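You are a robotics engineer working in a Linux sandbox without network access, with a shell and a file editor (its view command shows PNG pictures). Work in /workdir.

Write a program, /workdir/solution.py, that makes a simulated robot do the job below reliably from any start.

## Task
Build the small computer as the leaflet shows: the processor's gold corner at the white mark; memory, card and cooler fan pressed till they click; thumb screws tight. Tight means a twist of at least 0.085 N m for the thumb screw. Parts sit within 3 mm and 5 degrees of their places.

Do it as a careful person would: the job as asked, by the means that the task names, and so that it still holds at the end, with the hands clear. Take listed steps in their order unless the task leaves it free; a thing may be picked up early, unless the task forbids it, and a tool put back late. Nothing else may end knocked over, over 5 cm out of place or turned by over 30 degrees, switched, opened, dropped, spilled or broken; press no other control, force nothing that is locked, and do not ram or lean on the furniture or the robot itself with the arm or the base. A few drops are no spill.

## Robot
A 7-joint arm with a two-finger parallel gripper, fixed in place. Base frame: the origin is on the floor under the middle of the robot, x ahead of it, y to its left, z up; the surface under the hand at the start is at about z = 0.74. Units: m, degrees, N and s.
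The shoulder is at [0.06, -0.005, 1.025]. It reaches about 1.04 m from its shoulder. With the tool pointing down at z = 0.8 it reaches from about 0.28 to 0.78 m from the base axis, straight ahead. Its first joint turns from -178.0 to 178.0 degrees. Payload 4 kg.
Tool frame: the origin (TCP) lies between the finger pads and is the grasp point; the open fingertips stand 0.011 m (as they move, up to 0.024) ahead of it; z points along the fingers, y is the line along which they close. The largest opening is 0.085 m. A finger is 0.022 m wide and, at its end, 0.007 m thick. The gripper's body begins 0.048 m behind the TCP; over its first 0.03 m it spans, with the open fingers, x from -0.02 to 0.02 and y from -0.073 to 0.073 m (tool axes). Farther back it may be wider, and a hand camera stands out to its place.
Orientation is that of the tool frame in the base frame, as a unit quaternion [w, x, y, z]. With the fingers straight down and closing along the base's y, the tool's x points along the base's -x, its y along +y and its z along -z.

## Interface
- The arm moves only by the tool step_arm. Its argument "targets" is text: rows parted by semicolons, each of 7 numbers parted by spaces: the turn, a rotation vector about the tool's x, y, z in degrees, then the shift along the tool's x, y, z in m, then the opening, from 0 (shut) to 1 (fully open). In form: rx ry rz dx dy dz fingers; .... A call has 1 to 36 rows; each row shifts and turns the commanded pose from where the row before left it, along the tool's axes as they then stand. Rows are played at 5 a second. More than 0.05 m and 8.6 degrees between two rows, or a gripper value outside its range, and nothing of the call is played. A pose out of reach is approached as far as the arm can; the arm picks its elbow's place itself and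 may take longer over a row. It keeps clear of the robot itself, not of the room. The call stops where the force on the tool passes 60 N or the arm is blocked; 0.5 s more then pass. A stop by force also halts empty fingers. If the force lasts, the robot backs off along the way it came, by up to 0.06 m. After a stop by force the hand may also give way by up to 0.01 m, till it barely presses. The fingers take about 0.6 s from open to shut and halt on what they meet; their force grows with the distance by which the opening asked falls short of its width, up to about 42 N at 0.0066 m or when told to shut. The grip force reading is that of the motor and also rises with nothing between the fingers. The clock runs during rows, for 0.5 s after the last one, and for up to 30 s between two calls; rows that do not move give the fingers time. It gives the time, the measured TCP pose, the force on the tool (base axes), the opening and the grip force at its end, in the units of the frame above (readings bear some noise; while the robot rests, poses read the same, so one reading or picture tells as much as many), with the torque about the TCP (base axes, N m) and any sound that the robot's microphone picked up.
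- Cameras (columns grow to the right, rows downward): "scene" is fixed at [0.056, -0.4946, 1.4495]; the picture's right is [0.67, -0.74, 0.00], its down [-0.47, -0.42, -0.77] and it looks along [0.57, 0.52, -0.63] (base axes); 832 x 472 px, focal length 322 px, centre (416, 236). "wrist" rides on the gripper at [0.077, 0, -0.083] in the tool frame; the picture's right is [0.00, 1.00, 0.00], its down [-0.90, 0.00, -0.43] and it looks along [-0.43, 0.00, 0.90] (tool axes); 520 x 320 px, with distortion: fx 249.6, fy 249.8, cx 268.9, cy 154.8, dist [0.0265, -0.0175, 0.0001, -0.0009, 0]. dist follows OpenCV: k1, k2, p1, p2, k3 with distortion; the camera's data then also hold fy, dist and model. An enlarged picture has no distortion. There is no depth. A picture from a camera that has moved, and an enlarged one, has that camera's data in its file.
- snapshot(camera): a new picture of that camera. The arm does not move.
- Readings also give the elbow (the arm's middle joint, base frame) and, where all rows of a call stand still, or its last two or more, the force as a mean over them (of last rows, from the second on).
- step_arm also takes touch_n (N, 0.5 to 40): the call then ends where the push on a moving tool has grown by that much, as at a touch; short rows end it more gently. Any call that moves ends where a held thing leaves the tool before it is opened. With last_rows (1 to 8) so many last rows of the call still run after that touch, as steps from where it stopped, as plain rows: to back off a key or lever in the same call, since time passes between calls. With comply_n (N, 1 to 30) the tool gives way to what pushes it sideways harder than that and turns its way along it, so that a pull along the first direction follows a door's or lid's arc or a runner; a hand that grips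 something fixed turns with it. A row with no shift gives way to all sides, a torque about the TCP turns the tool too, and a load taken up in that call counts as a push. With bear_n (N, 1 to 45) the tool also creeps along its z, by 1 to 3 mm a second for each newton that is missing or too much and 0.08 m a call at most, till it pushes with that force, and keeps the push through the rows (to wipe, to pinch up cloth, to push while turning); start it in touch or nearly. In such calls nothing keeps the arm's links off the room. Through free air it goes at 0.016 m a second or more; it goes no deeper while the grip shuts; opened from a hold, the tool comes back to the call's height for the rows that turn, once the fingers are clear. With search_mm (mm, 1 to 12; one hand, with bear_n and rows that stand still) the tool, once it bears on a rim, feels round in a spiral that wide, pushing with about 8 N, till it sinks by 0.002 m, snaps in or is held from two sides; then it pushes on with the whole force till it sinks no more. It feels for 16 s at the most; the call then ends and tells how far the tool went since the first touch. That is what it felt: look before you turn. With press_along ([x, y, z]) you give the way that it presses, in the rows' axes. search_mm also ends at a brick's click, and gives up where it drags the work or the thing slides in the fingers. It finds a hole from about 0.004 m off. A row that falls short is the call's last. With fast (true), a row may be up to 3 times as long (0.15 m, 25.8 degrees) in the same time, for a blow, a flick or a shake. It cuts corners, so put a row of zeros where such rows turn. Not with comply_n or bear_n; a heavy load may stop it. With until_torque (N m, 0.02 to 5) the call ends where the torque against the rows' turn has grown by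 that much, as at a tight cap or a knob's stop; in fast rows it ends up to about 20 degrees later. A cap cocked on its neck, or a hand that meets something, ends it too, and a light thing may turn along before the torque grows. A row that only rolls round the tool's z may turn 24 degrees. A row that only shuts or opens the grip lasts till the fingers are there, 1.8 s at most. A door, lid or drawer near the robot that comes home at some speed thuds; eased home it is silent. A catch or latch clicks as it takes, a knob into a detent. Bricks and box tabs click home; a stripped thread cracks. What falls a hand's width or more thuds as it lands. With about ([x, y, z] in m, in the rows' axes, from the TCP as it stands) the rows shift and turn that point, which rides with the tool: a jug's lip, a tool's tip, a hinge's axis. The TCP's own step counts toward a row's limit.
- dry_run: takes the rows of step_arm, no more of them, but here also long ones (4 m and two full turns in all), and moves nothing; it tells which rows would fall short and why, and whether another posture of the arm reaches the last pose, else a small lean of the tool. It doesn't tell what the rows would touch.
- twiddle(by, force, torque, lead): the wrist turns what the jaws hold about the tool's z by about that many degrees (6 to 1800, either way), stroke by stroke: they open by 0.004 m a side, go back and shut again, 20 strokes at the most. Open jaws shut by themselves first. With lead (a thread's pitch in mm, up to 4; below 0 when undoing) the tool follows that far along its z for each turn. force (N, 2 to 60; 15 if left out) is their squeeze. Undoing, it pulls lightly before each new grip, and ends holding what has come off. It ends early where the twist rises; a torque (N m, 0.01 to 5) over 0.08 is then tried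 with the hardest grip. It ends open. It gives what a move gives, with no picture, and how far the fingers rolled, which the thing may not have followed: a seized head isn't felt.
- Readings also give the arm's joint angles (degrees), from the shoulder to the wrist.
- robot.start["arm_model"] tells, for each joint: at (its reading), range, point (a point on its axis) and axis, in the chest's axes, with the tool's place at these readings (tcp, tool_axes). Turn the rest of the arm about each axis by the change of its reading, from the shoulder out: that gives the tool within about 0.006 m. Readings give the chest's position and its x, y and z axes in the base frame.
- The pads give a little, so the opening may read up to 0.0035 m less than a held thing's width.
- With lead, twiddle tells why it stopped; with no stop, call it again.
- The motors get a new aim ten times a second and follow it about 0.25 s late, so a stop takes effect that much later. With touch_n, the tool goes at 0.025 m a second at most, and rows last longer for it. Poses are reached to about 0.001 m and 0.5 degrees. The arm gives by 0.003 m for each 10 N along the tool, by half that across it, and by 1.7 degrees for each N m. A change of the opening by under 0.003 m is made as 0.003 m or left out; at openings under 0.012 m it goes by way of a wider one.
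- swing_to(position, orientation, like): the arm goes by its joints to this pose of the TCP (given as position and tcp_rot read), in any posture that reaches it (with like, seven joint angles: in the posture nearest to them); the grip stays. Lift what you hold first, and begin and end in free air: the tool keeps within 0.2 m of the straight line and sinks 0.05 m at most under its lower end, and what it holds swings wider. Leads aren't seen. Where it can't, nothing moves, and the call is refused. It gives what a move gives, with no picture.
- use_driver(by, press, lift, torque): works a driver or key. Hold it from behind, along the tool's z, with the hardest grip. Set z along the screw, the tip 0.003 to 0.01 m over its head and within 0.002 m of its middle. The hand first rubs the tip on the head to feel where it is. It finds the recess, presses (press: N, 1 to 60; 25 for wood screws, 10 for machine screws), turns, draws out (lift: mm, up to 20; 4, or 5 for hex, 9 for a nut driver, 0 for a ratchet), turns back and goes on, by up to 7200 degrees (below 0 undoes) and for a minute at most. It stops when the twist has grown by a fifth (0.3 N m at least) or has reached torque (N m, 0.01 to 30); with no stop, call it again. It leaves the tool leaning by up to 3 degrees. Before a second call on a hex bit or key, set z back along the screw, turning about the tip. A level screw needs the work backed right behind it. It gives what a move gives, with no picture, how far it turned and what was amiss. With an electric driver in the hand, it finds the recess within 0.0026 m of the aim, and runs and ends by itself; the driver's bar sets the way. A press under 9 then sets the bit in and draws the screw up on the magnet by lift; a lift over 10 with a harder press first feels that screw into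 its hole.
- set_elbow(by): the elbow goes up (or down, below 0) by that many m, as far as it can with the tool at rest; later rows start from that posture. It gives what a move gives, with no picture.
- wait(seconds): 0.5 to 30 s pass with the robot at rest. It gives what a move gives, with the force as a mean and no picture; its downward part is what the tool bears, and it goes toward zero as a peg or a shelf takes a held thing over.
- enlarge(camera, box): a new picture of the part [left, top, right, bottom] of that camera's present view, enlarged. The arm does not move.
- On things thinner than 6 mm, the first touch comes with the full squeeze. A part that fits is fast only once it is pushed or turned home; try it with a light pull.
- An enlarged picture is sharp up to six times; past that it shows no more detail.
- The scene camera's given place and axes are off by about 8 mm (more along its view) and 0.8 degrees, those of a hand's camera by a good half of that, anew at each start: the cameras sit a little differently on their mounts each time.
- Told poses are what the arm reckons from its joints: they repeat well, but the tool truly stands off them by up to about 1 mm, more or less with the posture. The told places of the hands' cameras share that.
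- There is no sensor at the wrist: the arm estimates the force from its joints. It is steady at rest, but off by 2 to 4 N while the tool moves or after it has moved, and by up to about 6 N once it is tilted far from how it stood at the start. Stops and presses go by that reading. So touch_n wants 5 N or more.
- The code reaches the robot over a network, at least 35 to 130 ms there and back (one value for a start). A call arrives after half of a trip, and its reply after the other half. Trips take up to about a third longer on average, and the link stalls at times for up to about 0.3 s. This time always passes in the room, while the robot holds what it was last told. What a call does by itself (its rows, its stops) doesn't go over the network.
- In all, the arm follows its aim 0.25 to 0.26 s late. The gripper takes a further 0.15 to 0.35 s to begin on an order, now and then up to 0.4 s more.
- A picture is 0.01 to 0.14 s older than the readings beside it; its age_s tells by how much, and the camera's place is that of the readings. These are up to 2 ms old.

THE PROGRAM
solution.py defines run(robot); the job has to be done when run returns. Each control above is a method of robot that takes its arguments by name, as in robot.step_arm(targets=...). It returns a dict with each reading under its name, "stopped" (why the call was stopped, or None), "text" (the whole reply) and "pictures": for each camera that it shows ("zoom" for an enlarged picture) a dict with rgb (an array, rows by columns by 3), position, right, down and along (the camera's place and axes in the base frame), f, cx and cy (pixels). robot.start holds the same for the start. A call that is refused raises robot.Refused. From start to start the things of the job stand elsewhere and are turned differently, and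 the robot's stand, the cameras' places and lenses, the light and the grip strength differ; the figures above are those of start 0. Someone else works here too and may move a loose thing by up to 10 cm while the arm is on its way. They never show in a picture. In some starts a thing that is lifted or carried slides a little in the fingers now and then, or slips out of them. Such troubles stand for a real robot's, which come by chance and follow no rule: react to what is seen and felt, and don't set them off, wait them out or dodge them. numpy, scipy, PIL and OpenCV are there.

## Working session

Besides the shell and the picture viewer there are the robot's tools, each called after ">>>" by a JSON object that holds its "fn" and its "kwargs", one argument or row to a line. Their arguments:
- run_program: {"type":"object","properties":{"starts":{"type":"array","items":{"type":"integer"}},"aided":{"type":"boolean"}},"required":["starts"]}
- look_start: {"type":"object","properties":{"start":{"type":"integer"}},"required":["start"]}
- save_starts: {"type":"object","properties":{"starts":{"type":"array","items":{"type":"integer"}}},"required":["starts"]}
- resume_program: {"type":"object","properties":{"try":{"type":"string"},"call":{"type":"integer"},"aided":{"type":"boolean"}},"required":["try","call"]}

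Start 0 reads:
time: 0.0
position: [0.4403, -0.1343, 1.0655]
tcp_rot: [0.001, -0.001, 1.0, 0.0]
wrist_force: [-0.3, -1.0, -0.1]
moment: [0.15, -0.04, 0.0]
gripper_width: 0.0851
grasp_force: 0.0
joint angles: [-1.1, 13.1, 23.9, 88.7, -5.4, 79.2, -154.5]
elbow: [0.1582, -0.008, 1.4341]
chest position: [0.0, -0.0, 1.0249]
chest axes: [[1.0, 0.0004, 0.0], [-0.0004, 1.0, 0.0], [0.0, 0.0, 1.0]]
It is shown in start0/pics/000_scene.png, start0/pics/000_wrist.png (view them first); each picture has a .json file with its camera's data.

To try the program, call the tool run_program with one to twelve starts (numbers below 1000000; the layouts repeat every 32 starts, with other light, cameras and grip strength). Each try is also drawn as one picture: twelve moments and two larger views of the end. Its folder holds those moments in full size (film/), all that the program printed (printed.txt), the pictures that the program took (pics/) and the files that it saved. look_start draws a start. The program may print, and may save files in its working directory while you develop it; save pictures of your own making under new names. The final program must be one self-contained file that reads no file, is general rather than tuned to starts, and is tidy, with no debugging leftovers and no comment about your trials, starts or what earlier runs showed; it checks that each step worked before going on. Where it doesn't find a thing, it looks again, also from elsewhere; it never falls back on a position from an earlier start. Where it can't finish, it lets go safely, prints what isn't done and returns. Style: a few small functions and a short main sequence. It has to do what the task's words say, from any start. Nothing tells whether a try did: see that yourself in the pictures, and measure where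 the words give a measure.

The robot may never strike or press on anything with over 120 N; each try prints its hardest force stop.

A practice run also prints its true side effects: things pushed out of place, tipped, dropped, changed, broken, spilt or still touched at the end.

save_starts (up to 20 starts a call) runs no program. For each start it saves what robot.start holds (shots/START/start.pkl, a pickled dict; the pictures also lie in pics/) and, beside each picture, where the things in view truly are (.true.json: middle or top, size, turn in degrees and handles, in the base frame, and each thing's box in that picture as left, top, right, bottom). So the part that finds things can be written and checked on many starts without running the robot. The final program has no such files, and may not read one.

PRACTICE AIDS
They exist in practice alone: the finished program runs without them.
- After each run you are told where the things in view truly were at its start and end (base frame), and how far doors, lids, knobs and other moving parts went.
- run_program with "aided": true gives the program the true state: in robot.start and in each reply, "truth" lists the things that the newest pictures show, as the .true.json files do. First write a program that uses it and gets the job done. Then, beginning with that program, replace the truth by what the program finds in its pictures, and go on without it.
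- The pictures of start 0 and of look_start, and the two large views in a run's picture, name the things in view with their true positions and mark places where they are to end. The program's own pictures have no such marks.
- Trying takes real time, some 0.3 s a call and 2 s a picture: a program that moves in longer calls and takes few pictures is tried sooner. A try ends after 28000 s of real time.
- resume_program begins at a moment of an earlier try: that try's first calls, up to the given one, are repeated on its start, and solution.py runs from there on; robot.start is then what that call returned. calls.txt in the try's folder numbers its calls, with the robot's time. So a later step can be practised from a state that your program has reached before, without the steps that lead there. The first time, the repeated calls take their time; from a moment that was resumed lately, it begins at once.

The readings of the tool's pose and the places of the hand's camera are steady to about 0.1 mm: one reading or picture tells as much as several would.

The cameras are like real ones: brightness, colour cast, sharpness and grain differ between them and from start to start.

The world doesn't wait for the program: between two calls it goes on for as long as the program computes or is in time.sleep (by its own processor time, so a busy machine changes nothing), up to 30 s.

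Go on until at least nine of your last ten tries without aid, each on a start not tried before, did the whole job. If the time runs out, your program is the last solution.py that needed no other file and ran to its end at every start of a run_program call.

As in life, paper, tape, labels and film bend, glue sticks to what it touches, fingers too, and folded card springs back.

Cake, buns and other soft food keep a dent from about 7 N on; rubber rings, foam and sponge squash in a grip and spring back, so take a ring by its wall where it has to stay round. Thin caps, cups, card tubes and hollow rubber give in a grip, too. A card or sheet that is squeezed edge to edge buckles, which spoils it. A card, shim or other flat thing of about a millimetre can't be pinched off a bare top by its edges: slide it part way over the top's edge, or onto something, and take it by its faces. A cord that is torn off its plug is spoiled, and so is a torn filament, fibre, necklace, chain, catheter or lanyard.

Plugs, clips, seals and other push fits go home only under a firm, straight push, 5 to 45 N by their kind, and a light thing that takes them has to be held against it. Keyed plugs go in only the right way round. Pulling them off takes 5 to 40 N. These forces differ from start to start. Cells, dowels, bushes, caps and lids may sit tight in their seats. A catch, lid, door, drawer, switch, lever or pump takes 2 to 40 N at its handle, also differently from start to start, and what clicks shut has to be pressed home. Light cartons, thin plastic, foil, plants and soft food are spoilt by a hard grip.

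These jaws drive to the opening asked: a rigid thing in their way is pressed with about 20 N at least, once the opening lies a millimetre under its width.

```bash
cd /workdir && ls -laR . | head -50 && cat start0/pics/*.json && nproc && free -g && python3 -c "import cv2, scipy, numpy; print(cv2.__version__, scipy.__version__, numpy.__version__)"
```

```text
.:
total 16
drwxr-xr-x  4 agent agent 4096 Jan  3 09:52 .
drwxr-xr-x 22 root  root  4096 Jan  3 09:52 ..
drwxr-xr-x  2 agent agent 4096 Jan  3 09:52 pics
drwxr-xr-x  3 agent agent 4096 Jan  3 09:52 start0

./pics:
total 8
drwxr-xr-x 2 agent agent 4096 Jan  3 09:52 .
drwxr-xr-x 4 agent agent 4096 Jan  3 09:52 ..

./start0:
total 12
drwxr-xr-x 3 agent agent 4096 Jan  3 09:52 .
drwxr-xr-x 4 agent agent 4096 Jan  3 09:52 ..
drwxr-xr-x 2 agent agent 4096 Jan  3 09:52 pics

./start0/pics:
total 868
drwxr-xr-x 2 agent agent   4096 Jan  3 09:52 .
drwxr-xr-x 3 agent agent   4096 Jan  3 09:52 ..
-rw-r--r-- 1 agent agent    197 Jan  1  1970 000_scene.json
-rw-r--r-- 1 agent agent 626170 Jan  1  1970 000_scene.png
-rw-r--r-- 1 agent agent    275 Jan  1  1970 000_wrist.json
-rw-r--r-- 1 agent agent 245348 Jan  1  1970 000_wrist.png
{"position": [0.056, -0.4946, 1.4495], "right": [0.6706, -0.7418, 0.0], "down": [-0.4702, -0.425, -0.7735], "along": [0.5738, 0.5187, -0.6338], "f": 321.9, "cx": 416.0, "cy": 236.0, "age_s": 0.037}{"position": [0.3636, -0.1337, 1.1477], "right": [-0.0026, 1.0, 0.0003], "down": [0.9018, 0.0023, 0.4322], "along": [0.4322, 0.0014, -0.9018], "f": 249.6, "cx": 268.9, "cy": 154.8, "fy": 249.8, "dist": [0.0265, -0.0175, 0.0001, -0.0009, 0], "model": "radial", "age_s": 0.035}2
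               total        used        free      shared  buff/cache   available
Mem:               3           0           3           0           0           3
Swap:              0           0           0
4.12.0 1.16.1 2.3.5
```

View /workdir/start0/pics/000_scene.png

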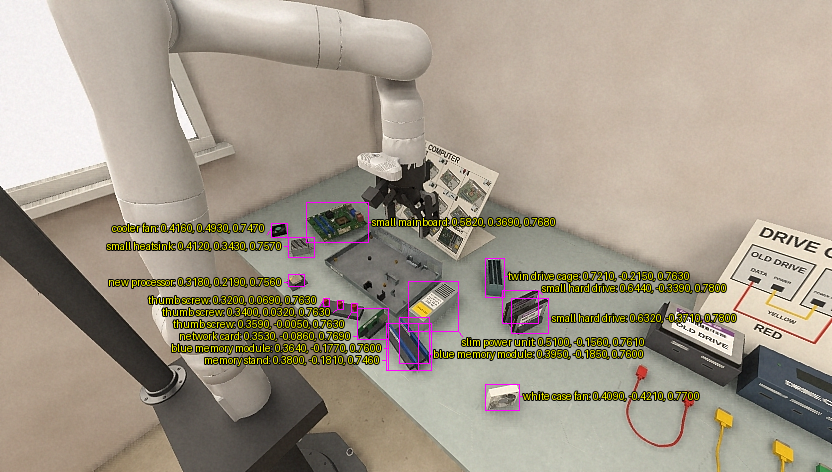

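View /workdir/start0/pics/000_wrist.png

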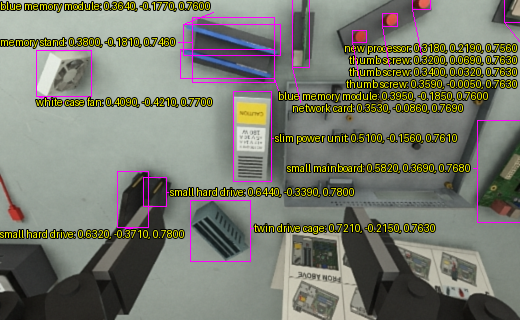

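>>> {"fn": "save_starts", "kwargs": {
  "starts": [0,1,2,3,4,5,6,7,8,9,10,11,12,13,14,15,16,17,18,19]
}}

```text
shots/0: start.pkl, pics/000_scene.true.json, pics/000_wrist.true.json
shots/1: start.pkl, pics/000_scene.true.json, pics/000_wrist.true.json
shots/2: start.pkl, pics/000_scene.true.json, pics/000_wrist.true.json
shots/3: start.pkl, pics/000_scene.true.json, pics/000_wrist.true.json
shots/4: start.pkl, pics/000_scene.true.json, pics/000_wrist.true.json
shots/5: start.pkl, pics/000_scene.true.json, pics/000_wrist.true.json
shots/6: start.pkl, pics/000_scene.true.json, pics/000_wrist.true.json
shots/7: start.pkl, pics/000_scene.true.json, pics/000_wrist.true.json
shots/8: start.pkl, pics/000_scene.true.json, pics/000_wrist.true.json
shots/9: start.pkl, pics/000_scene.true.json, pics/000_wrist.true.json
shots/10: start.pkl, pics/000_scene.true.json, pics/000_wrist.true.json
shots/11: start.pkl, pics/000_scene.true.json, pics/000_wrist.true.json
shots/12: start.pkl, pics/000_scene.true.json, pics/000_wrist.true.json
shots/13: start.pkl, pics/000_scene.true.json, pics/000_wrist.true.json
shots/14: start.pkl, pics/000_scene.true.json, pics/000_wrist.true.json
shots/15: start.pkl, pics/000_scene.true.json, pics/000_wrist.true.json
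shots/16: start.pkl, pics/000_scene.true.json, pics/000_wrist.true.json
shots/17: start.pkl, pics/000_scene.true.json, pics/000_wrist.true.json
shots/18: start.pkl, pics/000_scene.true.json, pics/000_wrist.true.json
shots/19: start.pkl, pics/000_scene.true.json, pics/000_wrist.true.json
```

>>> {"fn": "look_start", "kwargs": {
  "start": 1
}}

```text
time: 0.0
position: [0.4994, 0.0027, 1.0209]
tcp_rot: [0.0, 0.0, 1.0, 0.0]
wrist_force: [0.0, 0.0, 0.0]
moment: [0.01, 0.0, 0.0]
gripper_width: 0.0851
grasp_force: 0.0
joint angles: [-43.1, 47.3, -89.2, 86.2, 47.4, 91.9, 136.5]
elbow: [0.2752, -0.217, 1.3149]
chest position: [0.0, 0.0, 1.025]
chest axes: [[1.0, 0.0, 0.0], [0.0, 1.0, 0.0], [0.0, 0.0, 1.0]]
pictures: runs/002_start1/pics/000_scene.png, runs/002_start1/pics/000_wrist.png
```

```bash
cd /workdir && ls -R shots/0 && cat shots/0/pics/000_scene.true.json && echo && cat shots/0/pics/000_wrist.true.json && python3 -c "
import pickle
d=pickle.load(open('shots/0/start.pkl','rb'))
for k,v in d.items():
    if k=='pictures':
        for c,p in v.items(): print(c,{a:(b if a!='rgb' else b.shape) for a,b in p.items()})
    else: print(k,repr(v))
"
```

```text
shots/0:
pics
start.pkl

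shots/0/pics:
000_scene.json
000_scene.png
000_scene.true.json
000_wrist.json
000_wrist.png
000_wrist.true.json
{"time_s": 0.0, "things": [{"name": "small mainboard", "centre": [0.582, 0.369, 0.768], "size": [0.17, 0.17, 0.028], "yaw": -102.0, "tilt": 0, "foot_top_z": [0.754, 0.782], "box": [306, 202, 368, 242]}, {"name": "new processor", "centre": [0.318, 0.219, 0.756], "size": [0.038, 0.038, 0.004], "yaw": -98.0, "tilt": 0, "foot_top_z": [0.754, 0.758], "box": [288, 274, 304, 286]}, {"name": "small heatsink", "centre": [0.412, 0.343, 0.757], "size": [0.082, 0.054, 0.034], "yaw": 149.0, "tilt": 0, "foot_top_z": [0.74, 0.774], "box": [288, 237, 314, 257]}, {"name": "slim power unit", "centre": [0.51, -0.156, 0.761], "size": [0.056, 0.14, 0.042], "yaw": -93.0, "tilt": 0, "foot_top_z": [0.74, 0.782], "box": [408, 281, 458, 331]}, {"name": "twin drive cage", "centre": [0.721, -0.215, 0.763], "size": [0.042, 0.141, 0.046], "yaw": 124.0, "tilt": 0, "foot_top_z": [0.74, 0.786], "box": [485, 258, 504, 297]}, {"name": "small hard drive", "centre": [0.644, -0.339, 0.78], "size": [0.01, 0.1, 0.07], "yaw": -111.0, "tilt": 0, "foot_top_z": [0.745, 0.815], "box": [502, 290, 538, 323]}, {"name": "small hard drive", "centre": [0.632, -0.371, 0.78], "size": [0.01, 0.1, 0.07], "yaw": -111.0, "tilt": 0, "foot_top_z": [0.745, 0.815], "box": [511, 298, 548, 333]}, {"name": "white case fan", "centre": [0.409, -0.421, 0.77], "size": [0.06, 0.015, 0.06], "yaw": -38.0, "tilt": 0, "foot_top_z": [0.74, 0.8], "box": [485, 384, 519, 410]}, {"name": "thumb screw", "centre": [0.32, 0.069, 0.763], "size": [0.014, 0.014, 0.03], "yaw": -62.0, "tilt": 0, "foot_top_z": [0.748, 0.778], "box": [323, 298, 329, 306]}, {"name": "thumb screw", "centre": [0.34, 0.032, 0.763], "size": [0.014, 0.014, 0.03], "yaw":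 -62.0, "tilt": 0, "foot_top_z": [0.748, 0.778], "box": [337, 300, 343, 309]}, {"name": "thumb screw", "centre": [0.359, -0.005, 0.763], "size": [0.014, 0.014, 0.03], "yaw": -62.0, "tilt": 0, "foot_top_z": [0.748, 0.778], "box": [351, 303, 357, 312]}, {"name": "cooler fan", "centre": [0.416, 0.493, 0.747], "size": [0.05, 0.05, 0.015], "yaw": -117.0, "tilt": 0, "foot_top_z": [0.74, 0.755], "box": [271, 223, 287, 237]}, {"name": "blue memory module", "centre": [0.364, -0.177, 0.76], "size": [0.133, 0.005, 0.031], "yaw": -105.0, "tilt": 0, "foot_top_z": [0.745, 0.776], "box": [388, 323, 418, 370]}, {"name": "blue memory module", "centre": [0.395, -0.185, 0.76], "size": [0.133, 0.005, 0.031], "yaw": -105.0, "tilt": 0, "foot_top_z": [0.745, 0.776], "box": [399, 317, 429, 363]}, {"name": "network card", "centre": [0.353, -0.086, 0.769], "size": [0.014, 0.088, 0.048], "yaw": -90.0, "tilt": 2, "foot_top_z": [0.744, 0.793], "box": [357, 308, 388, 339]}, {"name": "memory stand", "centre": [0.38, -0.181, 0.746], "size": [0.11, 0.06, 0.013], "yaw": -105.0, "tilt": 0, "foot_top_z": [0.74, 0.753], "box": [386, 323, 431, 370]}]}
{"time_s": 0.0, "things": [{"name": "small mainboard", "centre": [0.582, 0.369, 0.768], "size": [0.17, 0.17, 0.028], "yaw": -102.0, "tilt": 0, "foot_top_z": [0.754, 0.782], "box": [477, 120, 541, 222]}, {"name": "new processor", "centre": [0.318, 0.219, 0.756], "size": [0.038, 0.038, 0.004], "yaw": -98.0, "tilt": 0, "foot_top_z": [0.754, 0.758], "box": [504, -13, 539, 22]}, {"name": "small heatsink", "centre": [0.412, 0.343, 0.757], "size": [0.082, 0.054, 0.034], "yaw": 149.0, "tilt": 0, "foot_top_z": [0.74, 0.774]}, {"name": "slim power unit", "centre": [0.51, -0.156, 0.761], "size": [0.056, 0.14, 0.042], "yaw": -93.0, "tilt": 0, "foot_top_z": [0.74, 0.782], "box":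 [233, 91, 271, 181]}, {"name": "twin drive cage", "centre": [0.721, -0.215, 0.763], "size": [0.042, 0.141, 0.046], "yaw": 124.0, "tilt": 0, "foot_top_z": [0.74, 0.786], "box": [190, 200, 250, 261]}, {"name": "small hard drive", "centre": [0.644, -0.339, 0.78], "size": [0.01, 0.1, 0.07], "yaw": -111.0, "tilt": 0, "foot_top_z": [0.745, 0.815], "box": [143, 177, 166, 206]}, {"name": "small hard drive", "centre": [0.632, -0.371, 0.78], "size": [0.01, 0.1, 0.07], "yaw": -111.0, "tilt": 0, "foot_top_z": [0.745, 0.815], "box": [117, 171, 148, 227]}, {"name": "white case fan", "centre": [0.409, -0.421, 0.77], "size": [0.06, 0.015, 0.06], "yaw": -38.0, "tilt": 0, "foot_top_z": [0.74, 0.8], "box": [36, 50, 91, 96]}, {"name": "thumb screw", "centre": [0.32, 0.069, 0.763], "size": [0.014, 0.014, 0.03], "yaw": -62.0, "tilt": 0, "foot_top_z": [0.748, 0.778], "box": [412, -5, 430, 9]}, {"name": "thumb screw", "centre": [0.34, 0.032, 0.763], "size": [0.014, 0.014, 0.03], "yaw": -62.0, "tilt": 0, "foot_top_z": [0.748, 0.778], "box": [382, 13, 397, 26]}, {"name": "thumb screw", "centre": [0.359, -0.005, 0.763], "size": [0.014, 0.014, 0.03], "yaw": -62.0, "tilt": 0, "foot_top_z": [0.748, 0.778], "box": [352, 30, 366, 42]}, {"name": "cooler fan", "centre": [0.416, 0.493, 0.747], "size": [0.05, 0.05, 0.015], "yaw": -117.0, "tilt": 0, "foot_top_z": [0.74, 0.755]}, {"name": "blue memory module", "centre": [0.364, -0.177, 0.76], "size": [0.133, 0.005, 0.031], "yaw": -105.0, "tilt": 0, "foot_top_z": [0.745, 0.776], "box": [183, 24, 280, 55]}, {"name": "blue memory module", "centre": [0.395, -0.185, 0.76], "size": [0.133, 0.005, 0.031], "yaw": -105.0, "tilt": 0, "foot_top_z": [0.745, 0.776], "box": [180, 49, 274, 78]}, {"name": "network card", "centre": [0.353, -0.086, 0.769], "size": [0.014, 0.088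, 0.048], "yaw": -90.0, "tilt": 2, "foot_top_z": [0.744, 0.793], "box": [292, -11, 309, 67]}, {"name": "memory stand", "centre": [0.38, -0.181, 0.746], "size": [0.11, 0.06, 0.013], "yaw": -105.0, "tilt": 0, "foot_top_z": [0.74, 0.753], "box": [192, 17, 274, 82]}]}stopped None
text 'time: 0.0\nposition: [0.4403, -0.1343, 1.0655]\ntcp_rot: [0.001, -0.001, 1.0, 0.0]\nwrist_force: [-0.3, -1.0, -0.1]\nmoment: [0.15, -0.04, 0.0]\ngripper_width: 0.0851\ngrasp_force: 0.0\njoint angles: [-1.1, 13.1, 23.9, 88.7, -5.4, 79.2, -154.5]\nelbow: [0.1582, -0.008, 1.4341]\nchest position: [0.0, -0.0, 1.0249]\nchest axes: [[1.0, 0.0004, 0.0], [-0.0004, 1.0, 0.0], [0.0, 0.0, 1.0]]'
time 0.0
position [0.4403, -0.1343, 1.0655]
tcp_rot [0.001, -0.001, 1.0, 0.0]
wrist_force [-0.3, -1.0, -0.1]
moment [0.15, -0.04, 0.0]
gripper_width 0.0851
grasp_force 0.0
joint angles [-1.1, 13.1, 23.9, 88.7, -5.4, 79.2, -154.5]
elbow [0.1582, -0.008, 1.4341]
chest position [0.0, -0.0, 1.0249]
chest axes [[1.0, 0.0004, 0.0], [-0.0004, 1.0, 0.0], [0.0, 0.0, 1.0]]
scene {'position': array([ 0.056 , -0.4946,  1.4495]), 'right': array([ 0.6706, -0.7418,  0.    ]), 'down': array([-0.4702, -0.425 , -0.7735]), 'along': array([ 0.5738,  0.5187, -0.6338]), 'f': 321.9, 'cx': 416.0, 'cy': 236.0, 'age_s': 0.037, 'rgb': (472, 832, 3)}
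wrist {'position': array([ 0.3636, -0.1337,  1.1477]), 'right': array([-2.6e-03,  1.0e+00,  3.0e-04]), 'down': array([0.9018, 0.0023, 0.4322]), 'along': array([ 0.4322,  0.0014, -0.9018]), 'f': 249.6, 'cx': 268.9, 'cy': 154.8, 'fy': 249.8, 'dist': array([ 0.0265, -0.0175,  0.0001, -0.0009,  0.    ]), 'model': 'radial', 'age_s': 0.035, 'rgb': (320, 520, 3)}
arm_model {'at': [-1.07, 13.13, 23.87, 88.72, -5.36, 79.19, -154.54], 'range': [[-175.0, 175.0], [-126.0, 126.0], [-175.0, 175.0], [2.0, 145.0], [-175.0, 175.0], [-117.0, 117.0], [-175.0, 175.0]], 'point': [[0.06, 0.0, -0.1284], [0.0599, -0.0054, 0.0], [0.1076, -0.0126, 0.2049], [0.158, -0.0077, 0.4092], [0.3456, -0.0898, 0.3698], [0.4397, -0.1342, 0.3501], [0.4401, -0.1342, 0.1827]], 'axis': [[0.0, 0.0, 1.0], [0.0187, 0.9998, 0.0], [-0.2272, 0.0042, -0.9739], [0.4111, 0.907, -0.0919], [-0.8877, 0.4212, 0.1859], [0.4287, 0.9035, -0.0001], [-0.0015, 0.0008, 1.0]], 'slides': [False, False, False, False, False, False, False], 'tcp': [0.4403, -0.1343, 0.0406], 'tool_axes': [[-1.0, -0.0013, -0.0015], [-0.0013, 1.0, -0.0008], [0.0015, -0.0008, -1.0]]}
```

View /workdir/runs/002_start1/pics/000_scene.png

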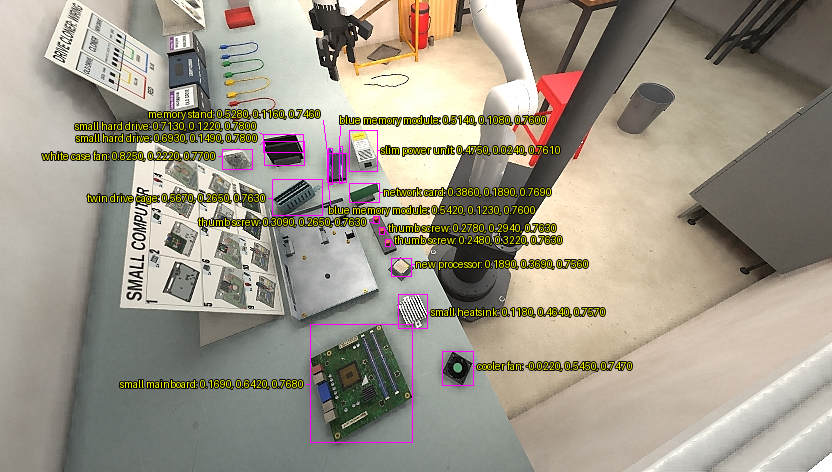

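View /workdir/runs/002_start1/pics/000_wrist.png

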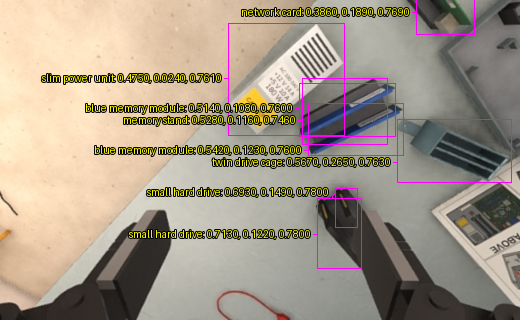

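```bash
cd /workdir && mkdir -p tmp && cat > tmp/mont.py <<'E'
import cv2, numpy as np, sys
def mont(files,out,cols,scale=1.0,labels=None):
    ims=[cv2.imread(f) if isinstance(f,str) else f for f in files]
    ims=[cv2.resize(i,None,fx=scale,fy=scale,interpolation=cv2.INTER_AREA if scale<1 else cv2.INTER_CUBIC) for i in ims]
    h=max(i.shape[0] for i in ims); w=max(i.shape[1] for i in ims)
    rows=(len(ims)+cols-1)//cols
    M=np.zeros((rows*h,cols*w,3),np.uint8)
    for k,i in enumerate(ims):
        r,c=divmod(k,cols); M[r*h:r*h+i.shape[0],c*w:c*w+i.shape[1]]=i
        if labels: cv2.putText(M,str(labels[k]),(c*w+4,r*h+18),0,0.6,(0,0,255),2)
    cv2.imwrite(out,M)
if __name__=='__main__':
    mont(sys.argv[4:],sys.argv[1],int(sys.argv[2]),float(sys.argv[3]),[f.split('/')[-1][:-4] for f in sys.argv[4:]])
E
python3 -c "
import sys; sys.path.insert(0,'tmp')
from mont import *
mont([f'shots/{i}/pics/000_scene.png' for i in range(12)],'tmp/m.png',3,0.75,list(range(12)))
"
python3 -c "
import pickle,json
for i in range(20):
    d=pickle.load(open(f'shots/{i}/start.pkl','rb'))
    s=d['pictures']['scene']; w=d['pictures']['wrist']
    print(i,d['position'],d['tcp_rot'],d['joint angles'],d['chest position'],s['position'],s['f'],s['rgb'].shape,w['f'],w['rgb'].shape)
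    t=json.load(open(f'shots/{i}/pics/000_scene.true.json'))['things']
    print('   ',[(x['name'].split()[-1],x['centre'],x['yaw']) for x in t if x['name'] in('small mainboard','white case fan','cooler fan','new processor')], len(t))
"
```

```text
0 [0.4403, -0.1343, 1.0655] [0.001, -0.001, 1.0, 0.0] [-1.1, 13.1, 23.9, 88.7, -5.4, 79.2, -154.5] [0.0, -0.0, 1.0249] [ 0.056  -0.4946  1.4495] 321.9 (472, 832, 3) 249.6 (320, 520, 3)
    [('mainboard', [0.582, 0.369, 0.768], -102.0), ('processor', [0.318, 0.219, 0.756], -98.0), ('fan', [0.409, -0.421, 0.77], -38.0), ('fan', [0.416, 0.493, 0.747], -117.0)] 16
1 [0.4994, 0.0027, 1.0209] [0.0, 0.0, 1.0, 0.0] [-43.1, 47.3, -89.2, 86.2, 47.4, 91.9, 136.5] [0.0, 0.0, 1.025] [0.052  0.6451 1.4483] 283.7 (472, 832, 3) 249.6 (320, 520, 3)
    [('mainboard', [0.169, 0.642, 0.768], -42.0), ('processor', [0.189, 0.369, 0.756], -20.0), ('fan', [0.825, 0.222, 0.77], -140.0), ('fan', [-0.022, 0.545, 0.747], -9.0)] 16
2 [0.4515, -0.0866, 1.0457] [0.0, 0.0, 1.0, 0.0] [12.0, 14.0, 31.8, 92.2, -7.6, 75.9, -159.2] [-0.0, -0.0001, 1.0248] [0.3995 0.6448 1.4483] 275.4 (472, 832, 3) 249.6 (320, 520, 3)
    [('mainboard', [0.312, 0.593, 0.768], -45.0), ('processor', [0.205, 0.314, 0.756], -52.0), ('fan', [0.727, 0.061, 0.77], -122.0), ('fan', [0.143, 0.527, 0.747], 69.0)] 16
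3 [0.4416, 0.3166, 1.0593] [0.0, -0.001, 1.0, 0.0] [35.8, 26.1, -6.2, 70.4, 2.8, 83.6, 138.4] [-0.0001, 0.0001, 1.0249] [0.399  0.647  1.2874] 253.1 (472, 832, 3) 249.6 (320, 520, 3)
    [('mainboard', [0.254, 0.658, 0.768], -41.0), ('processor', [0.188, 0.381, 0.756], -25.0), ('fan', [0.596, -0.063, 0.77], -47.0), ('fan', [0.054, 0.664, 0.747], 8.0)] 16
4 [0.4626, 0.2127, 1.0109] [0.001, 0.001, 1.0, 0.0] [3.4, 26.2, -37.3, 85.1, 16.2, 74.1, 137.6] [0.0001, 0.0001, 1.0248] [ 0.397  -0.4904  1.2935] 253.1 (472, 832, 3) 249.6 (320, 520, 3)
    [('mainboard', [0.331, 0.62, 0.768], -27.0), ('processor', [0.298, 0.346, 0.756], -68.0), ('fan', [0.724, 0.011, 0.77], 121.0), ('fan', [0.155, 0.556, 0.747], -159.0)] 16
5 [0.2427, 0.4069, 1.0523] [0.0, -0.001, 1.0, 0.001] [65.4, 19.1, -0.3, 82.1, 0.1, 78.8, 114.4] [-0.0002, 0.0001, 1.0248] [ 0.4018 -0.4914  1.2904] 331.8 (472, 832, 3) 249.6 (320, 520, 3)
    [('mainboard', [0.293, 0.6, 0.768], -49.0), ('processor', [0.24, 0.268, 0.756], -42.0), ('fan', [0.667, -0.09, 0.77], 133.0), ('fan', [0.153, 0.519, 0.747], 158.0)] 16
6 [0.2459, 0.3884, 1.0187] [0.0, 0.0, 1.0, 0.0] [62.9, 18.3, -1.8, 89.6, 0.6, 72.2, 115.2] [0.0, -0.0001, 1.0247] [0.399  0.6457 1.4467] 383.1 (472, 832, 3) 249.6 (320, 520, 3)
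    [('mainboard', [0.339, 0.532, 0.768], -53.0), ('processor', [0.288, 0.295, 0.756], -31.0), ('fan', [0.679, -0.099, 0.77], -174.0), ('fan', [0.142, 0.528, 0.747], 37.0)] 16
7 [0.4595, 0.0211, 1.0603] [0.0, -0.002, 1.0, 0.0] [-45.5, 43.0, -95.2, 87.7, 43.0, 95.2, 133.5] [-0.0001, -0.0, 1.0246] [0.0569 0.5009 1.2896] 253.1 (472, 832, 3) 249.6 (320, 520, 3)
    [('mainboard', [0.289, 0.627, 0.768], -41.0), ('processor', [0.267, 0.325, 0.756], -59.0), ('fan', [0.555, 0.016, 0.77], -29.0), ('fan', [0.091, 0.518, 0.747], 79.0)] 16
8 [0.3452, 0.3396, 1.0808] [0.0, 0.0, 1.0, 0.0] [49.9, 18.2, 0.1, 78.1, 0.0, 83.8, 130.2] [0.0001, 0.0001, 1.0249] [ 0.2248 -0.4931  1.4512] 352.0 (472, 832, 3) 249.6 (320, 520, 3)
    [('mainboard', [0.275, 0.62, 0.768], -33.0), ('processor', [0.324, 0.341, 0.756], -24.0), ('fan', [0.727, 0.067, 0.77], 79.0), ('fan', [0.149, 0.512, 0.747], -30.0)] 16
9 [0.2086, 0.4098, 1.0019] [0.001, 0.0, 1.0, 0.001] [65.8, 19.8, -5.8, 90.7, 2.1, 69.5, 108.1] [-0.0001, -0.0001, 1.0249] [0.3993 0.6481 1.2871] 253.1 (472, 832, 3) 249.6 (320, 520, 3)
    [('mainboard', [0.214, 0.666, 0.768], -43.0), ('processor', [0.209, 0.368, 0.756], -47.0), ('fan', [0.798, 0.148, 0.77], -92.0), ('fan', [0.046, 0.701, 0.747], -31.0)] 16
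10 [0.4823, 0.1027, 1.0693] [0.0, 0.0, 1.0, 0.0] [-24.2, 28.0, -61.5, 80.3, 24.5, 85.8, 143.9] [0.0001, -0.0001, 1.0246] [0.399  0.646  1.4466] 265.6 (472, 832, 3) 249.6 (320, 520, 3)
    [('mainboard', [0.28, 0.742, 0.768], -36.0), ('processor', [0.189, 0.495, 0.756], -20.0), ('fan', [0.753, 0.161, 0.77], -152.0), ('fan', [0.045, 0.695, 0.747], 152.0)] 15
11 [0.4922, -0.2293, 0.9875] [-0.001, -0.001, 1.0, 0.0] [-7.3, 29.2, 33.4, 82.6, -16.3, 73.1, -137.7] [-0.0001, -0.0, 1.0247] [ 0.2181 -0.643   1.4487] 309.3 (472, 832, 3) 249.6 (320, 520, 3)
    [('mainboard', [0.643, 0.429, 0.768], -85.0), ('processor', [0.471, 0.298, 0.756], -64.0), ('fan', [0.587, -0.286, 0.77], -94.0), ('fan', [0.495, 0.528, 0.747], -89.0)] 16
12 [0.3177, 0.3106, 1.0301] [0.0, 0.0, 1.0, 0.0] [45.0, 14.5, -6.6, 92.8, 1.7, 72.9, 128.1] [0.0, 0.0001, 1.0249] [0.3981 0.4957 1.4468] 253.1 (472, 832, 3) 249.6 (320, 520, 3)
    [('mainboard', [0.289, 0.697, 0.768], -47.0), ('processor', [0.227, 0.378, 0.756], -29.0), ('fan', [0.82, 0.263, 0.77], 167.0), ('fan', [0.06, 0.564, 0.747], 78.0)] 16
13 [0.4667, 0.0843, 1.0941] [0.0, 0.0, 1.0, 0.0] [-31.0, 27.1, -68.9, 79.8, 25.1, 89.8, 144.3] [-0.0, -0.0001, 1.0247] [ 0.2231 -0.6422  1.2911] 302.2 (472, 832, 3) 249.6 (320, 520, 3)
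    [('mainboard', [0.566, 0.285, 0.768], -114.0), ('processor', [0.372, 0.139, 0.756], -100.0), ('fan', [0.792, -0.393, 0.77], -72.0), ('fan', [0.384, 0.353, 0.747], -75.0)] 16
14 [0.4909, 0.2347, 0.9984] [0.001, 0.001, 1.0, 0.001] [11.3, 29.6, -28.0, 79.6, 13.9, 74.0, 139.9] [-0.0, 0.0, 1.0249] [0.2215 0.5001 1.2858] 253.1 (472, 832, 3) 249.6 (320, 520, 3)
    [('mainboard', [0.176, 0.659, 0.768], -79.0), ('processor', [0.209, 0.377, 0.756], -80.0), ('fan', [0.513, -0.005, 0.77], 89.0), ('fan', [0.128, 0.429, 0.747], 20.0)] 16
15 [0.4623, 0.0417, 1.0689] [0.001, 0.001, 1.0, 0.001] [132.4, -38.5, 86.5, 89.0, 38.5, 92.9, 135.4] [-0.0, -0.0, 1.0246] [0.3949 0.6449 1.4498] 292.3 (472, 832, 3) 249.6 (320, 520, 3)
    [('mainboard', [0.177, 0.602, 0.768], -33.0), ('processor', [0.177, 0.384, 0.756], -19.0), ('fan', [0.618, 0.066, 0.77], -108.0), ('fan', [-0.016, 0.635, 0.747], -70.0)] 16
16 [0.0961, 0.4496, 0.9902] [0.0, 0.0, 1.0, 0.0] [82.7, 22.2, -3.7, 89.2, 1.5, 68.5, 93.4] [-0.0, 0.0001, 1.0247] [ 0.3999 -0.4912  1.4505] 331.8 (472, 832, 3) 249.6 (320, 520, 3)
    [('mainboard', [0.252, 0.663, 0.768], -40.0), ('processor', [0.233, 0.362, 0.756], -50.0), ('fan', [0.824, 0.086, 0.77], -113.0), ('fan', [0.055, 0.578, 0.747], 21.0)] 16
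17 [0.372, 0.2515, 0.9917] [0.0, 0.0, 1.0, -0.001] [28.3, 16.5, -13.5, 98.1, 4.2, 66.0, 137.0] [-0.0001, 0.0001, 1.0247] [ 0.4036 -0.4947  1.4491] 289.1 (472, 832, 3) 249.6 (320, 520, 3)
    [('mainboard', [0.279, 0.68, 0.768], -50.0), ('processor', [0.257, 0.346, 0.756], -19.0), ('fan', [0.698, 0.046, 0.77], 39.0), ('fan', [0.011, 0.595, 0.747], -19.0)] 16
18 [0.3876, 0.2476, 1.0626] [0.0, 0.0, 1.0, 0.001] [21.5, 15.3, -20.4, 86.5, 5.4, 79.0, 137.7] [-0.0, 0.0002, 1.0248] [0.218  0.6462 1.2878] 253.1 (472, 832, 3) 249.6 (320, 520, 3)
    [('mainboard', [0.215, 0.641, 0.768], -18.0), ('processor', [0.197, 0.319, 0.756], -38.0), ('fan', [0.407, 0.088, 0.77], -151.0), ('fan', [-0.017, 0.583, 0.747], 67.0)] 16
19 [0.3519, 0.2962, 1.062] [0.0, 0.0, 1.0, 0.0] [42.8, 14.9, -3.3, 86.1, 0.9, 79.0, 133.9] [-0.0001, -0.0001, 1.0249] [ 0.4064 -0.4918  1.2945] 258.1 (472, 832, 3) 249.6 (320, 520, 3)
    [('mainboard', [0.252, 0.613, 0.768], -51.0), ('processor', [0.242, 0.338, 0.756], -42.0), ('fan', [0.897, 0.086, 0.77], -49.0), ('fan', [0.073, 0.55, 0.747], 120.0)] 16
```

View /workdir/tmp/m.png

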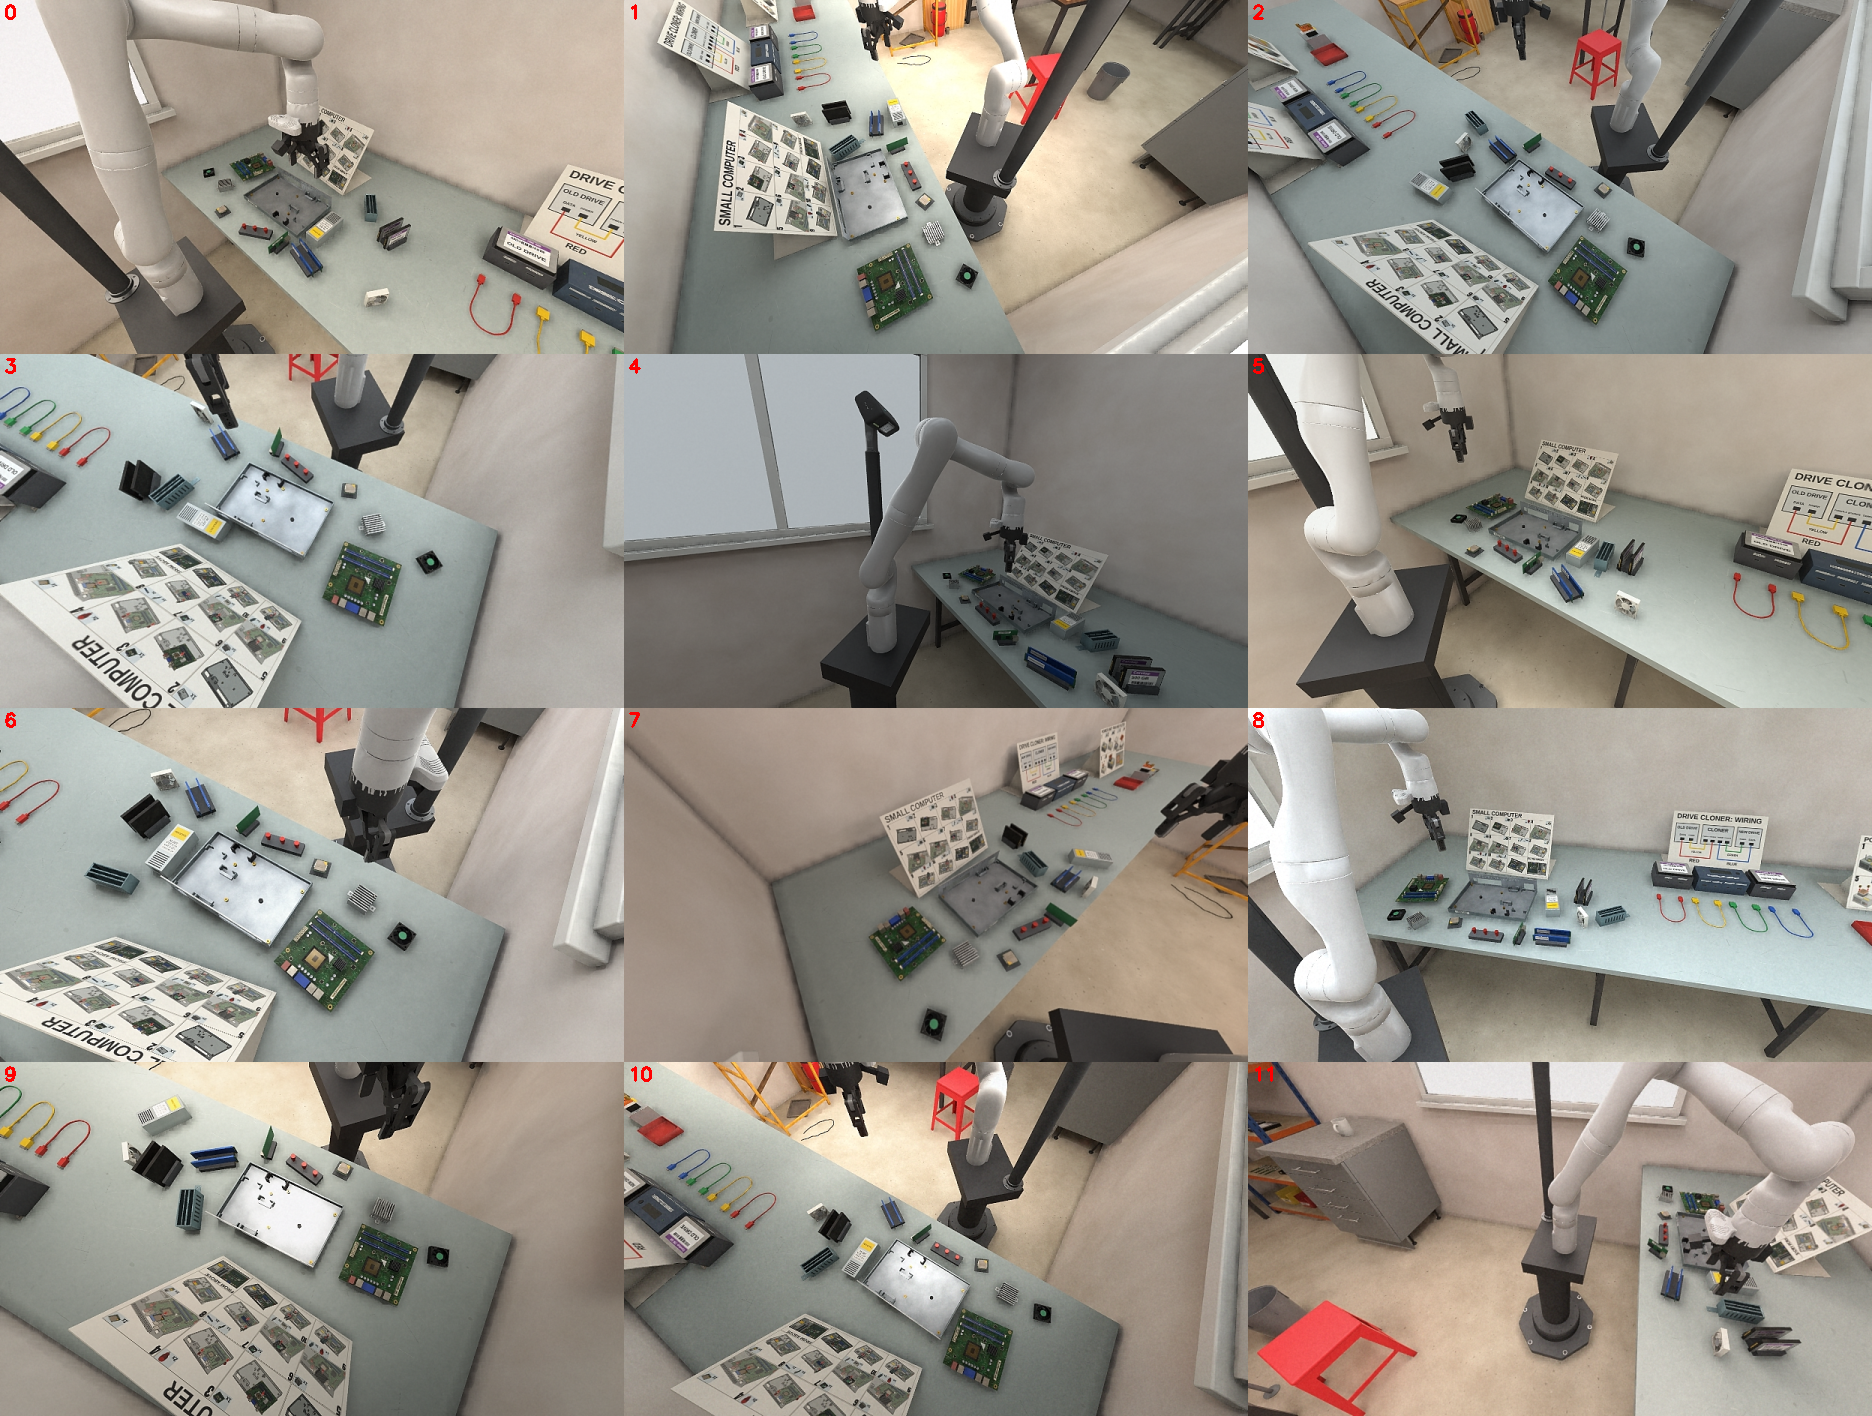

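```bash
cd /workdir && cat > solution.py <<'E'
import numpy as np, os, sys, time
from scipy.spatial.transform import Rotation as Rot

def pose(r):
    q=r['tcp_rot']; return np.array(r['position']), Rot.from_quat([q[1],q[2],q[3],q[0]]).as_matrix()
def down(yaw,pitch=0):
    return Rot.from_euler('z',yaw,degrees=True).as_matrix()@np.diag([-1.,1,-1])@Rot.from_euler('y',pitch,degrees=True).as_matrix()
def move(robot,r,p,R,g=1,**kw):
    p0,R0=pose(r); rv=Rot.from_matrix(R0.T@R).as_rotvec()
    n=int(max(1,np.ceil(np.linalg.norm(p-p0)/0.045),np.ceil(np.degrees(np.linalg.norm(rv))/8)))
    rows=[]
    for i in range(n):
        Ri=R0@Rot.from_rotvec(rv*i/n).as_matrix()
        rows.append(' '.join('%.6f'%v for v in [*np.degrees(rv/n),*(Ri.T@(p-p0)/n),g]))
    return robot.step_arm(targets=';'.join(rows),**kw)
def run(robot):
    print(os.getcwd(), os.listdir('.'), os.path.exists('/workdir/tmp'), os.cpu_count(), sys.version)
    print([a for a in dir(robot) if not a.startswith('_')])
    r=robot.start
    print(r.keys()); print(r.get('truth'))
    z=robot.enlarge(camera='scene',box=[270,120,440,290])
    print(z['text'],{k:(v if k!='rgb' else v.shape) for k,v in z['pictures']['zoom'].items()})
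    p=np.array([0.40,0.42,1.05]); R=down(40,-20)
    r=move(robot,r,p,R); print(r['text'], r['pictures'].keys())
    z=robot.enlarge(camera='wrist',box=[0,0,520,320])
    print(z['text'],{k:(v if k!='rgb' else v.shape) for k,v in z['pictures']['zoom'].items()})
    z=robot.enlarge(camera='wrist',box=[130,80,390,240])
    print(z['text'],{k:(v if k!='rgb' else v.shape) for k,v in z['pictures']['zoom'].items()})
    z=robot.enlarge(camera='wrist',box=[200,100,300,200])
    print(z['text'],{k:(v if k!='rgb' else v.shape) for k,v in z['pictures']['zoom'].items()})
E
```

```text
(no output)
```

>>> {"fn": "run_program", "kwargs": {
  "starts": [8],
  "aided": true
}}

```text
start 8: the program ran to its end; ended at 2 s after 5 calls; force stops 0; side effects: none; picture: runs/003_start8/film.png
truly, at the start (base frame, m): small mainboard middle [0.275, 0.62, 0.768], turned -33.0 degrees; new processor middle [0.324, 0.341, 0.756], turned -24.0 degrees; small heatsink middle [0.209, 0.422, 0.757], turned 13.0 degrees; slim power unit middle [0.689, 0.218, 0.761], turned -31.0 degrees; twin drive cage middle [0.845, 0.014, 0.763], turned 75.0 degrees; small hard drive middle [0.817, 0.196, 0.78], turned -55.0 degrees; small hard drive middle [0.836, 0.168, 0.78], turned -55.0 degrees; white case fan middle [0.727, 0.067, 0.77], turned 79.0 degrees; thumb screw middle [0.366, 0.235, 0.763], turned -44.0 degrees; thumb screw middle [0.396, 0.206, 0.763], turned -44.0 degrees; thumb screw middle [0.426, 0.177, 0.763], turned -44.0 degrees; cooler fan middle [0.149, 0.512, 0.747], turned -30.0 degrees; blue memory module middle [0.574, 0.049, 0.76], turned -41.0 degrees; blue memory module middle [0.595, 0.073, 0.76], turned -41.0 degrees; network card middle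 [0.491, 0.124, 0.769], turned -49.0 degrees; processor rest middle [0.324, 0.341, 0.747], turned -24.0 degrees
truly, at the end (base frame, m): small mainboard middle [0.275, 0.62, 0.768], turned -33.0 degrees; new processor middle [0.324, 0.341, 0.756], turned -24.0 degrees; small heatsink middle [0.209, 0.422, 0.757], turned 13.0 degrees; slim power unit middle [0.689, 0.218, 0.761], turned -31.0 degrees; twin drive cage middle [0.845, 0.014, 0.763], turned 75.0 degrees; small hard drive middle [0.817, 0.196, 0.78], turned -55.0 degrees; small hard drive middle [0.836, 0.168, 0.78], turned -55.0 degrees; white case fan middle [0.727, 0.067, 0.77], turned 79.0 degrees; thumb screw middle [0.366, 0.235, 0.763], turned -44.0 degrees; thumb screw middle [0.396, 0.206, 0.763], turned -44.0 degrees; thumb screw middle [0.426, 0.177, 0.763], turned -44.0 degrees; cooler fan middle [0.149, 0.512, 0.747], turned -30.0 degrees; blue memory module middle [0.574, 0.049, 0.76], turned -41.0 degrees; blue memory module middle [0.595, 0.073, 0.76], turned -41.0 degrees; network card middle [0.491, 0.124, 0.769], turned -49.0 degrees; small computer case middle [0.504, 0.372, 0.775], turned -45.0 degrees
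, 'centre': [0.426, 0.177, 0.763], 'size': [0.014, 0.014, 0.03], 'yaw': -44.0, 'tilt': 0, 'foot_top_z': [0.748, 0.778]}, {'name': 'cooler fan', 'centre': [0.149, 0.512, 0.747], 'size': [0.05, 0.05, 0.015], 'yaw': -30.0, 'tilt': 0, 'foot_top_z': [0.74, 0.755]}, {'name': 'blue memory module', 'centre': [0.574, 0.049, 0.76], 'size': [0.133, 0.005, 0.031], 'yaw': -41.0, 'tilt': 0, 'foot_top_z': [0.745, 0.776]}, {'name': 'blue memory module', 'centre': [0.595, 0.073, 0.76], 'size': [0.133, 0.005, 0.031], 'yaw': -41.0, 'tilt': 0, 'foot_top_z': [0.745, 0.776]}, {'name': 'network card', 'centre': [0.491, 0.124, 0.769], 'size': [0.014, 0.088, 0.048], 'yaw': -49.0, 'tilt': 2, 'foot_top_z': [0.744, 0.793]}, {'name': 'processor rest', 'centre': [0.324, 0.341, 0.747], 'size': [0.05, 0.05, 0.014], 'yaw': -24.0, 'tilt': 0, 'foot_top_z': [0.74, 0.754]}]
2.78 times; it has an f, cx and cy of its own {'position': array([ 0.2248, -0.4931,  1.4512]), 'right': array([ 0.8197, -0.5728,  0.    ]), 'down': array([-0.3394, -0.4858, -0.8055]), 'along': array([ 0.4613,  0.6603, -0.5926]), 'f': 977.4, 'cx': 585.4, 'cy': 322.1, 'age_s': 0.041, 'rgb': (472, 832, 3)}
time: 1.9
position: [0.4002, 0.421, 1.0499]
tcp_rot: [0.165, -0.337, 0.925, 0.058]
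wrist_force: [-0.8, -2.1, 0.8]
moment: [0.16, -0.13, -0.01]
gripper_width: 0.0851
grasp_force: 0.0
joint angles: [47.9, 19.0, -8.1, 86.4, 9.6, 55.7, 160.9]
elbow: [0.1549, 0.0971, 1.4229]
joints allow a turn about the tool's z of: [360.0, -20.0]
chest position: [0.0001, 0.0001, 1.0249]
chest axes: [[1.0, 0.0, 0.0], [0.0, 1.0, 0.0], [0.0, 0.0, 1.0]] dict_keys([])
1.00 times; it has an f, cx and cy of its own {'position': array([0.3234, 0.3565, 1.1011]), 'right': array([-0.6422,  0.7665, -0.003 ]), 'down': array([0.5352, 0.4513, 0.7141]), 'along': array([ 0.5486,  0.4569, -0.7002]), 'f': 249.6, 'cx': 268.5, 'cy': 155.2, 'age_s': 0.019, 'rgb': (321, 520, 3)}
2.01 times; it has an f, cx and cy of its own {'position': array([0.3232, 0.3566, 1.101 ]), 'right': array([-0.6419,  0.7667, -0.0025]), 'down': array([0.5358, 0.4508, 0.714 ]), 'along': array([ 0.5485,  0.457 , -0.7002]), 'f': 502.3, 'cx': 277.2, 'cy': 150.0, 'age_s': 0.019, 'rgb': (321, 520, 3)}
3.22 times; it has an f, cx and cy of its own {'position': array([0.3231, 0.3566, 1.101 ]), 'right': array([-0.6415,  0.767 , -0.0022]), 'down': array([0.536 , 0.4504, 0.7141]), 'along': array([ 0.5487,  0.4569, -0.7001]), 'f': 803.0, 'cx': 320.4, 'cy': 175.9, 'age_s': 0.039, 'rgb': (321, 520, 3)}
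```

```bash
cd /workdir && ls -R runs/003_start8 && head -c 1500 runs/003_start8/printed.txt; cat runs/003_start8/calls.txt; python3 tmp/mont.py tmp/m.png 2 1.3 runs/003_start8/pics/*zoom*.png
```

```text
runs/003_start8:
calls.txt
film
film.png
pics
printed.txt
solution.py

runs/003_start8/film:
00_0s.png
01_0s.png
02_0s.png
03_0s.png
04_0s.png
05_0s.png
06_2s.png
07_2s.png
08_2s.png
09_2s.png
10_2s.png
11_2s.png

runs/003_start8/pics:
000_scene.json
000_scene.png
000_wrist.json
000_wrist.png
001_zoom.json
001_zoom.png
003_zoom.json
003_zoom.png
004_zoom.json
004_zoom.png
005_zoom.json
005_zoom.png
/workdir/runs/003_start8 ['.link', 'solution.py', 'printed.txt', 'pics'] True 2 3.13.15 (main, Aug  5 2026, 12:25:43) [GCC 15.3.0]
['Refused', 'start']
dict_keys(['stopped', 'text', 'time', 'position', 'tcp_rot', 'wrist_force', 'moment', 'gripper_width', 'grasp_force', 'joint angles', 'elbow', 'chest position', 'chest axes', 'truth', 'pictures', 'arm_model'])
[{'name': 'small mainboard', 'centre': [0.275, 0.62, 0.768], 'size': [0.17, 0.17, 0.028], 'yaw': -33.0, 'tilt': 0, 'foot_top_z': [0.754, 0.782]}, {'name': 'new processor', 'centre': [0.324, 0.341, 0.756], 'size': [0.038, 0.038, 0.004], 'yaw': -24.0, 'tilt': 0, 'foot_top_z': [0.754, 0.758]}, {'name': 'small heatsink', 'centre': [0.209, 0.422, 0.757], 'size': [0.082, 0.054, 0.034], 'yaw': 13.0, 'tilt': 0, 'foot_top_z': [0.74, 0.774]}, {'name': 'slim power unit', 'centre': [0.689, 0.218, 0.761], 'size': [0.056, 0.14, 0.042], 'yaw': -31.0, 'tilt': 0, 'foot_top_z': [0.74, 0.782]}, {'name': 'twin drive cage', 'centre': [0.845, 0.014, 0.763], 'size': [0.042, 0.141, 0.046], 'yaw': 75.0, 'tilt': 0, 'foot_top_z': [0.74, 0.786]}, {'name': 'small hard drive', 'centre': [0.817, 0.196, 0.78], 'size': [0.01, 0.1, 0.07], 'yaw': -55.0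, 'tilt': 0, 'foot_top_z': [0.745, 0.815]}, {'name': 'small hard drive', 'centre': [0.836, 0.168, 0.78], 'size': [0.01, 0.1, 0.07], 'yaw': -55.0, 'tilt': 0, 'foot_top_z': [0.745, 0.815]}, {'name': 'white case fan', 'centre': [0.727, 0.067, 0.77], 'size': [0.06, 0.015, 0.06], 'yaw': 79.0, 'tilt': 0, 'foot_top1 0.1 s enlarge
2 1.9 s step_arm
3 2.0 s enlarge
4 2.1 s enlarge
5 2.2 s enlarge
```

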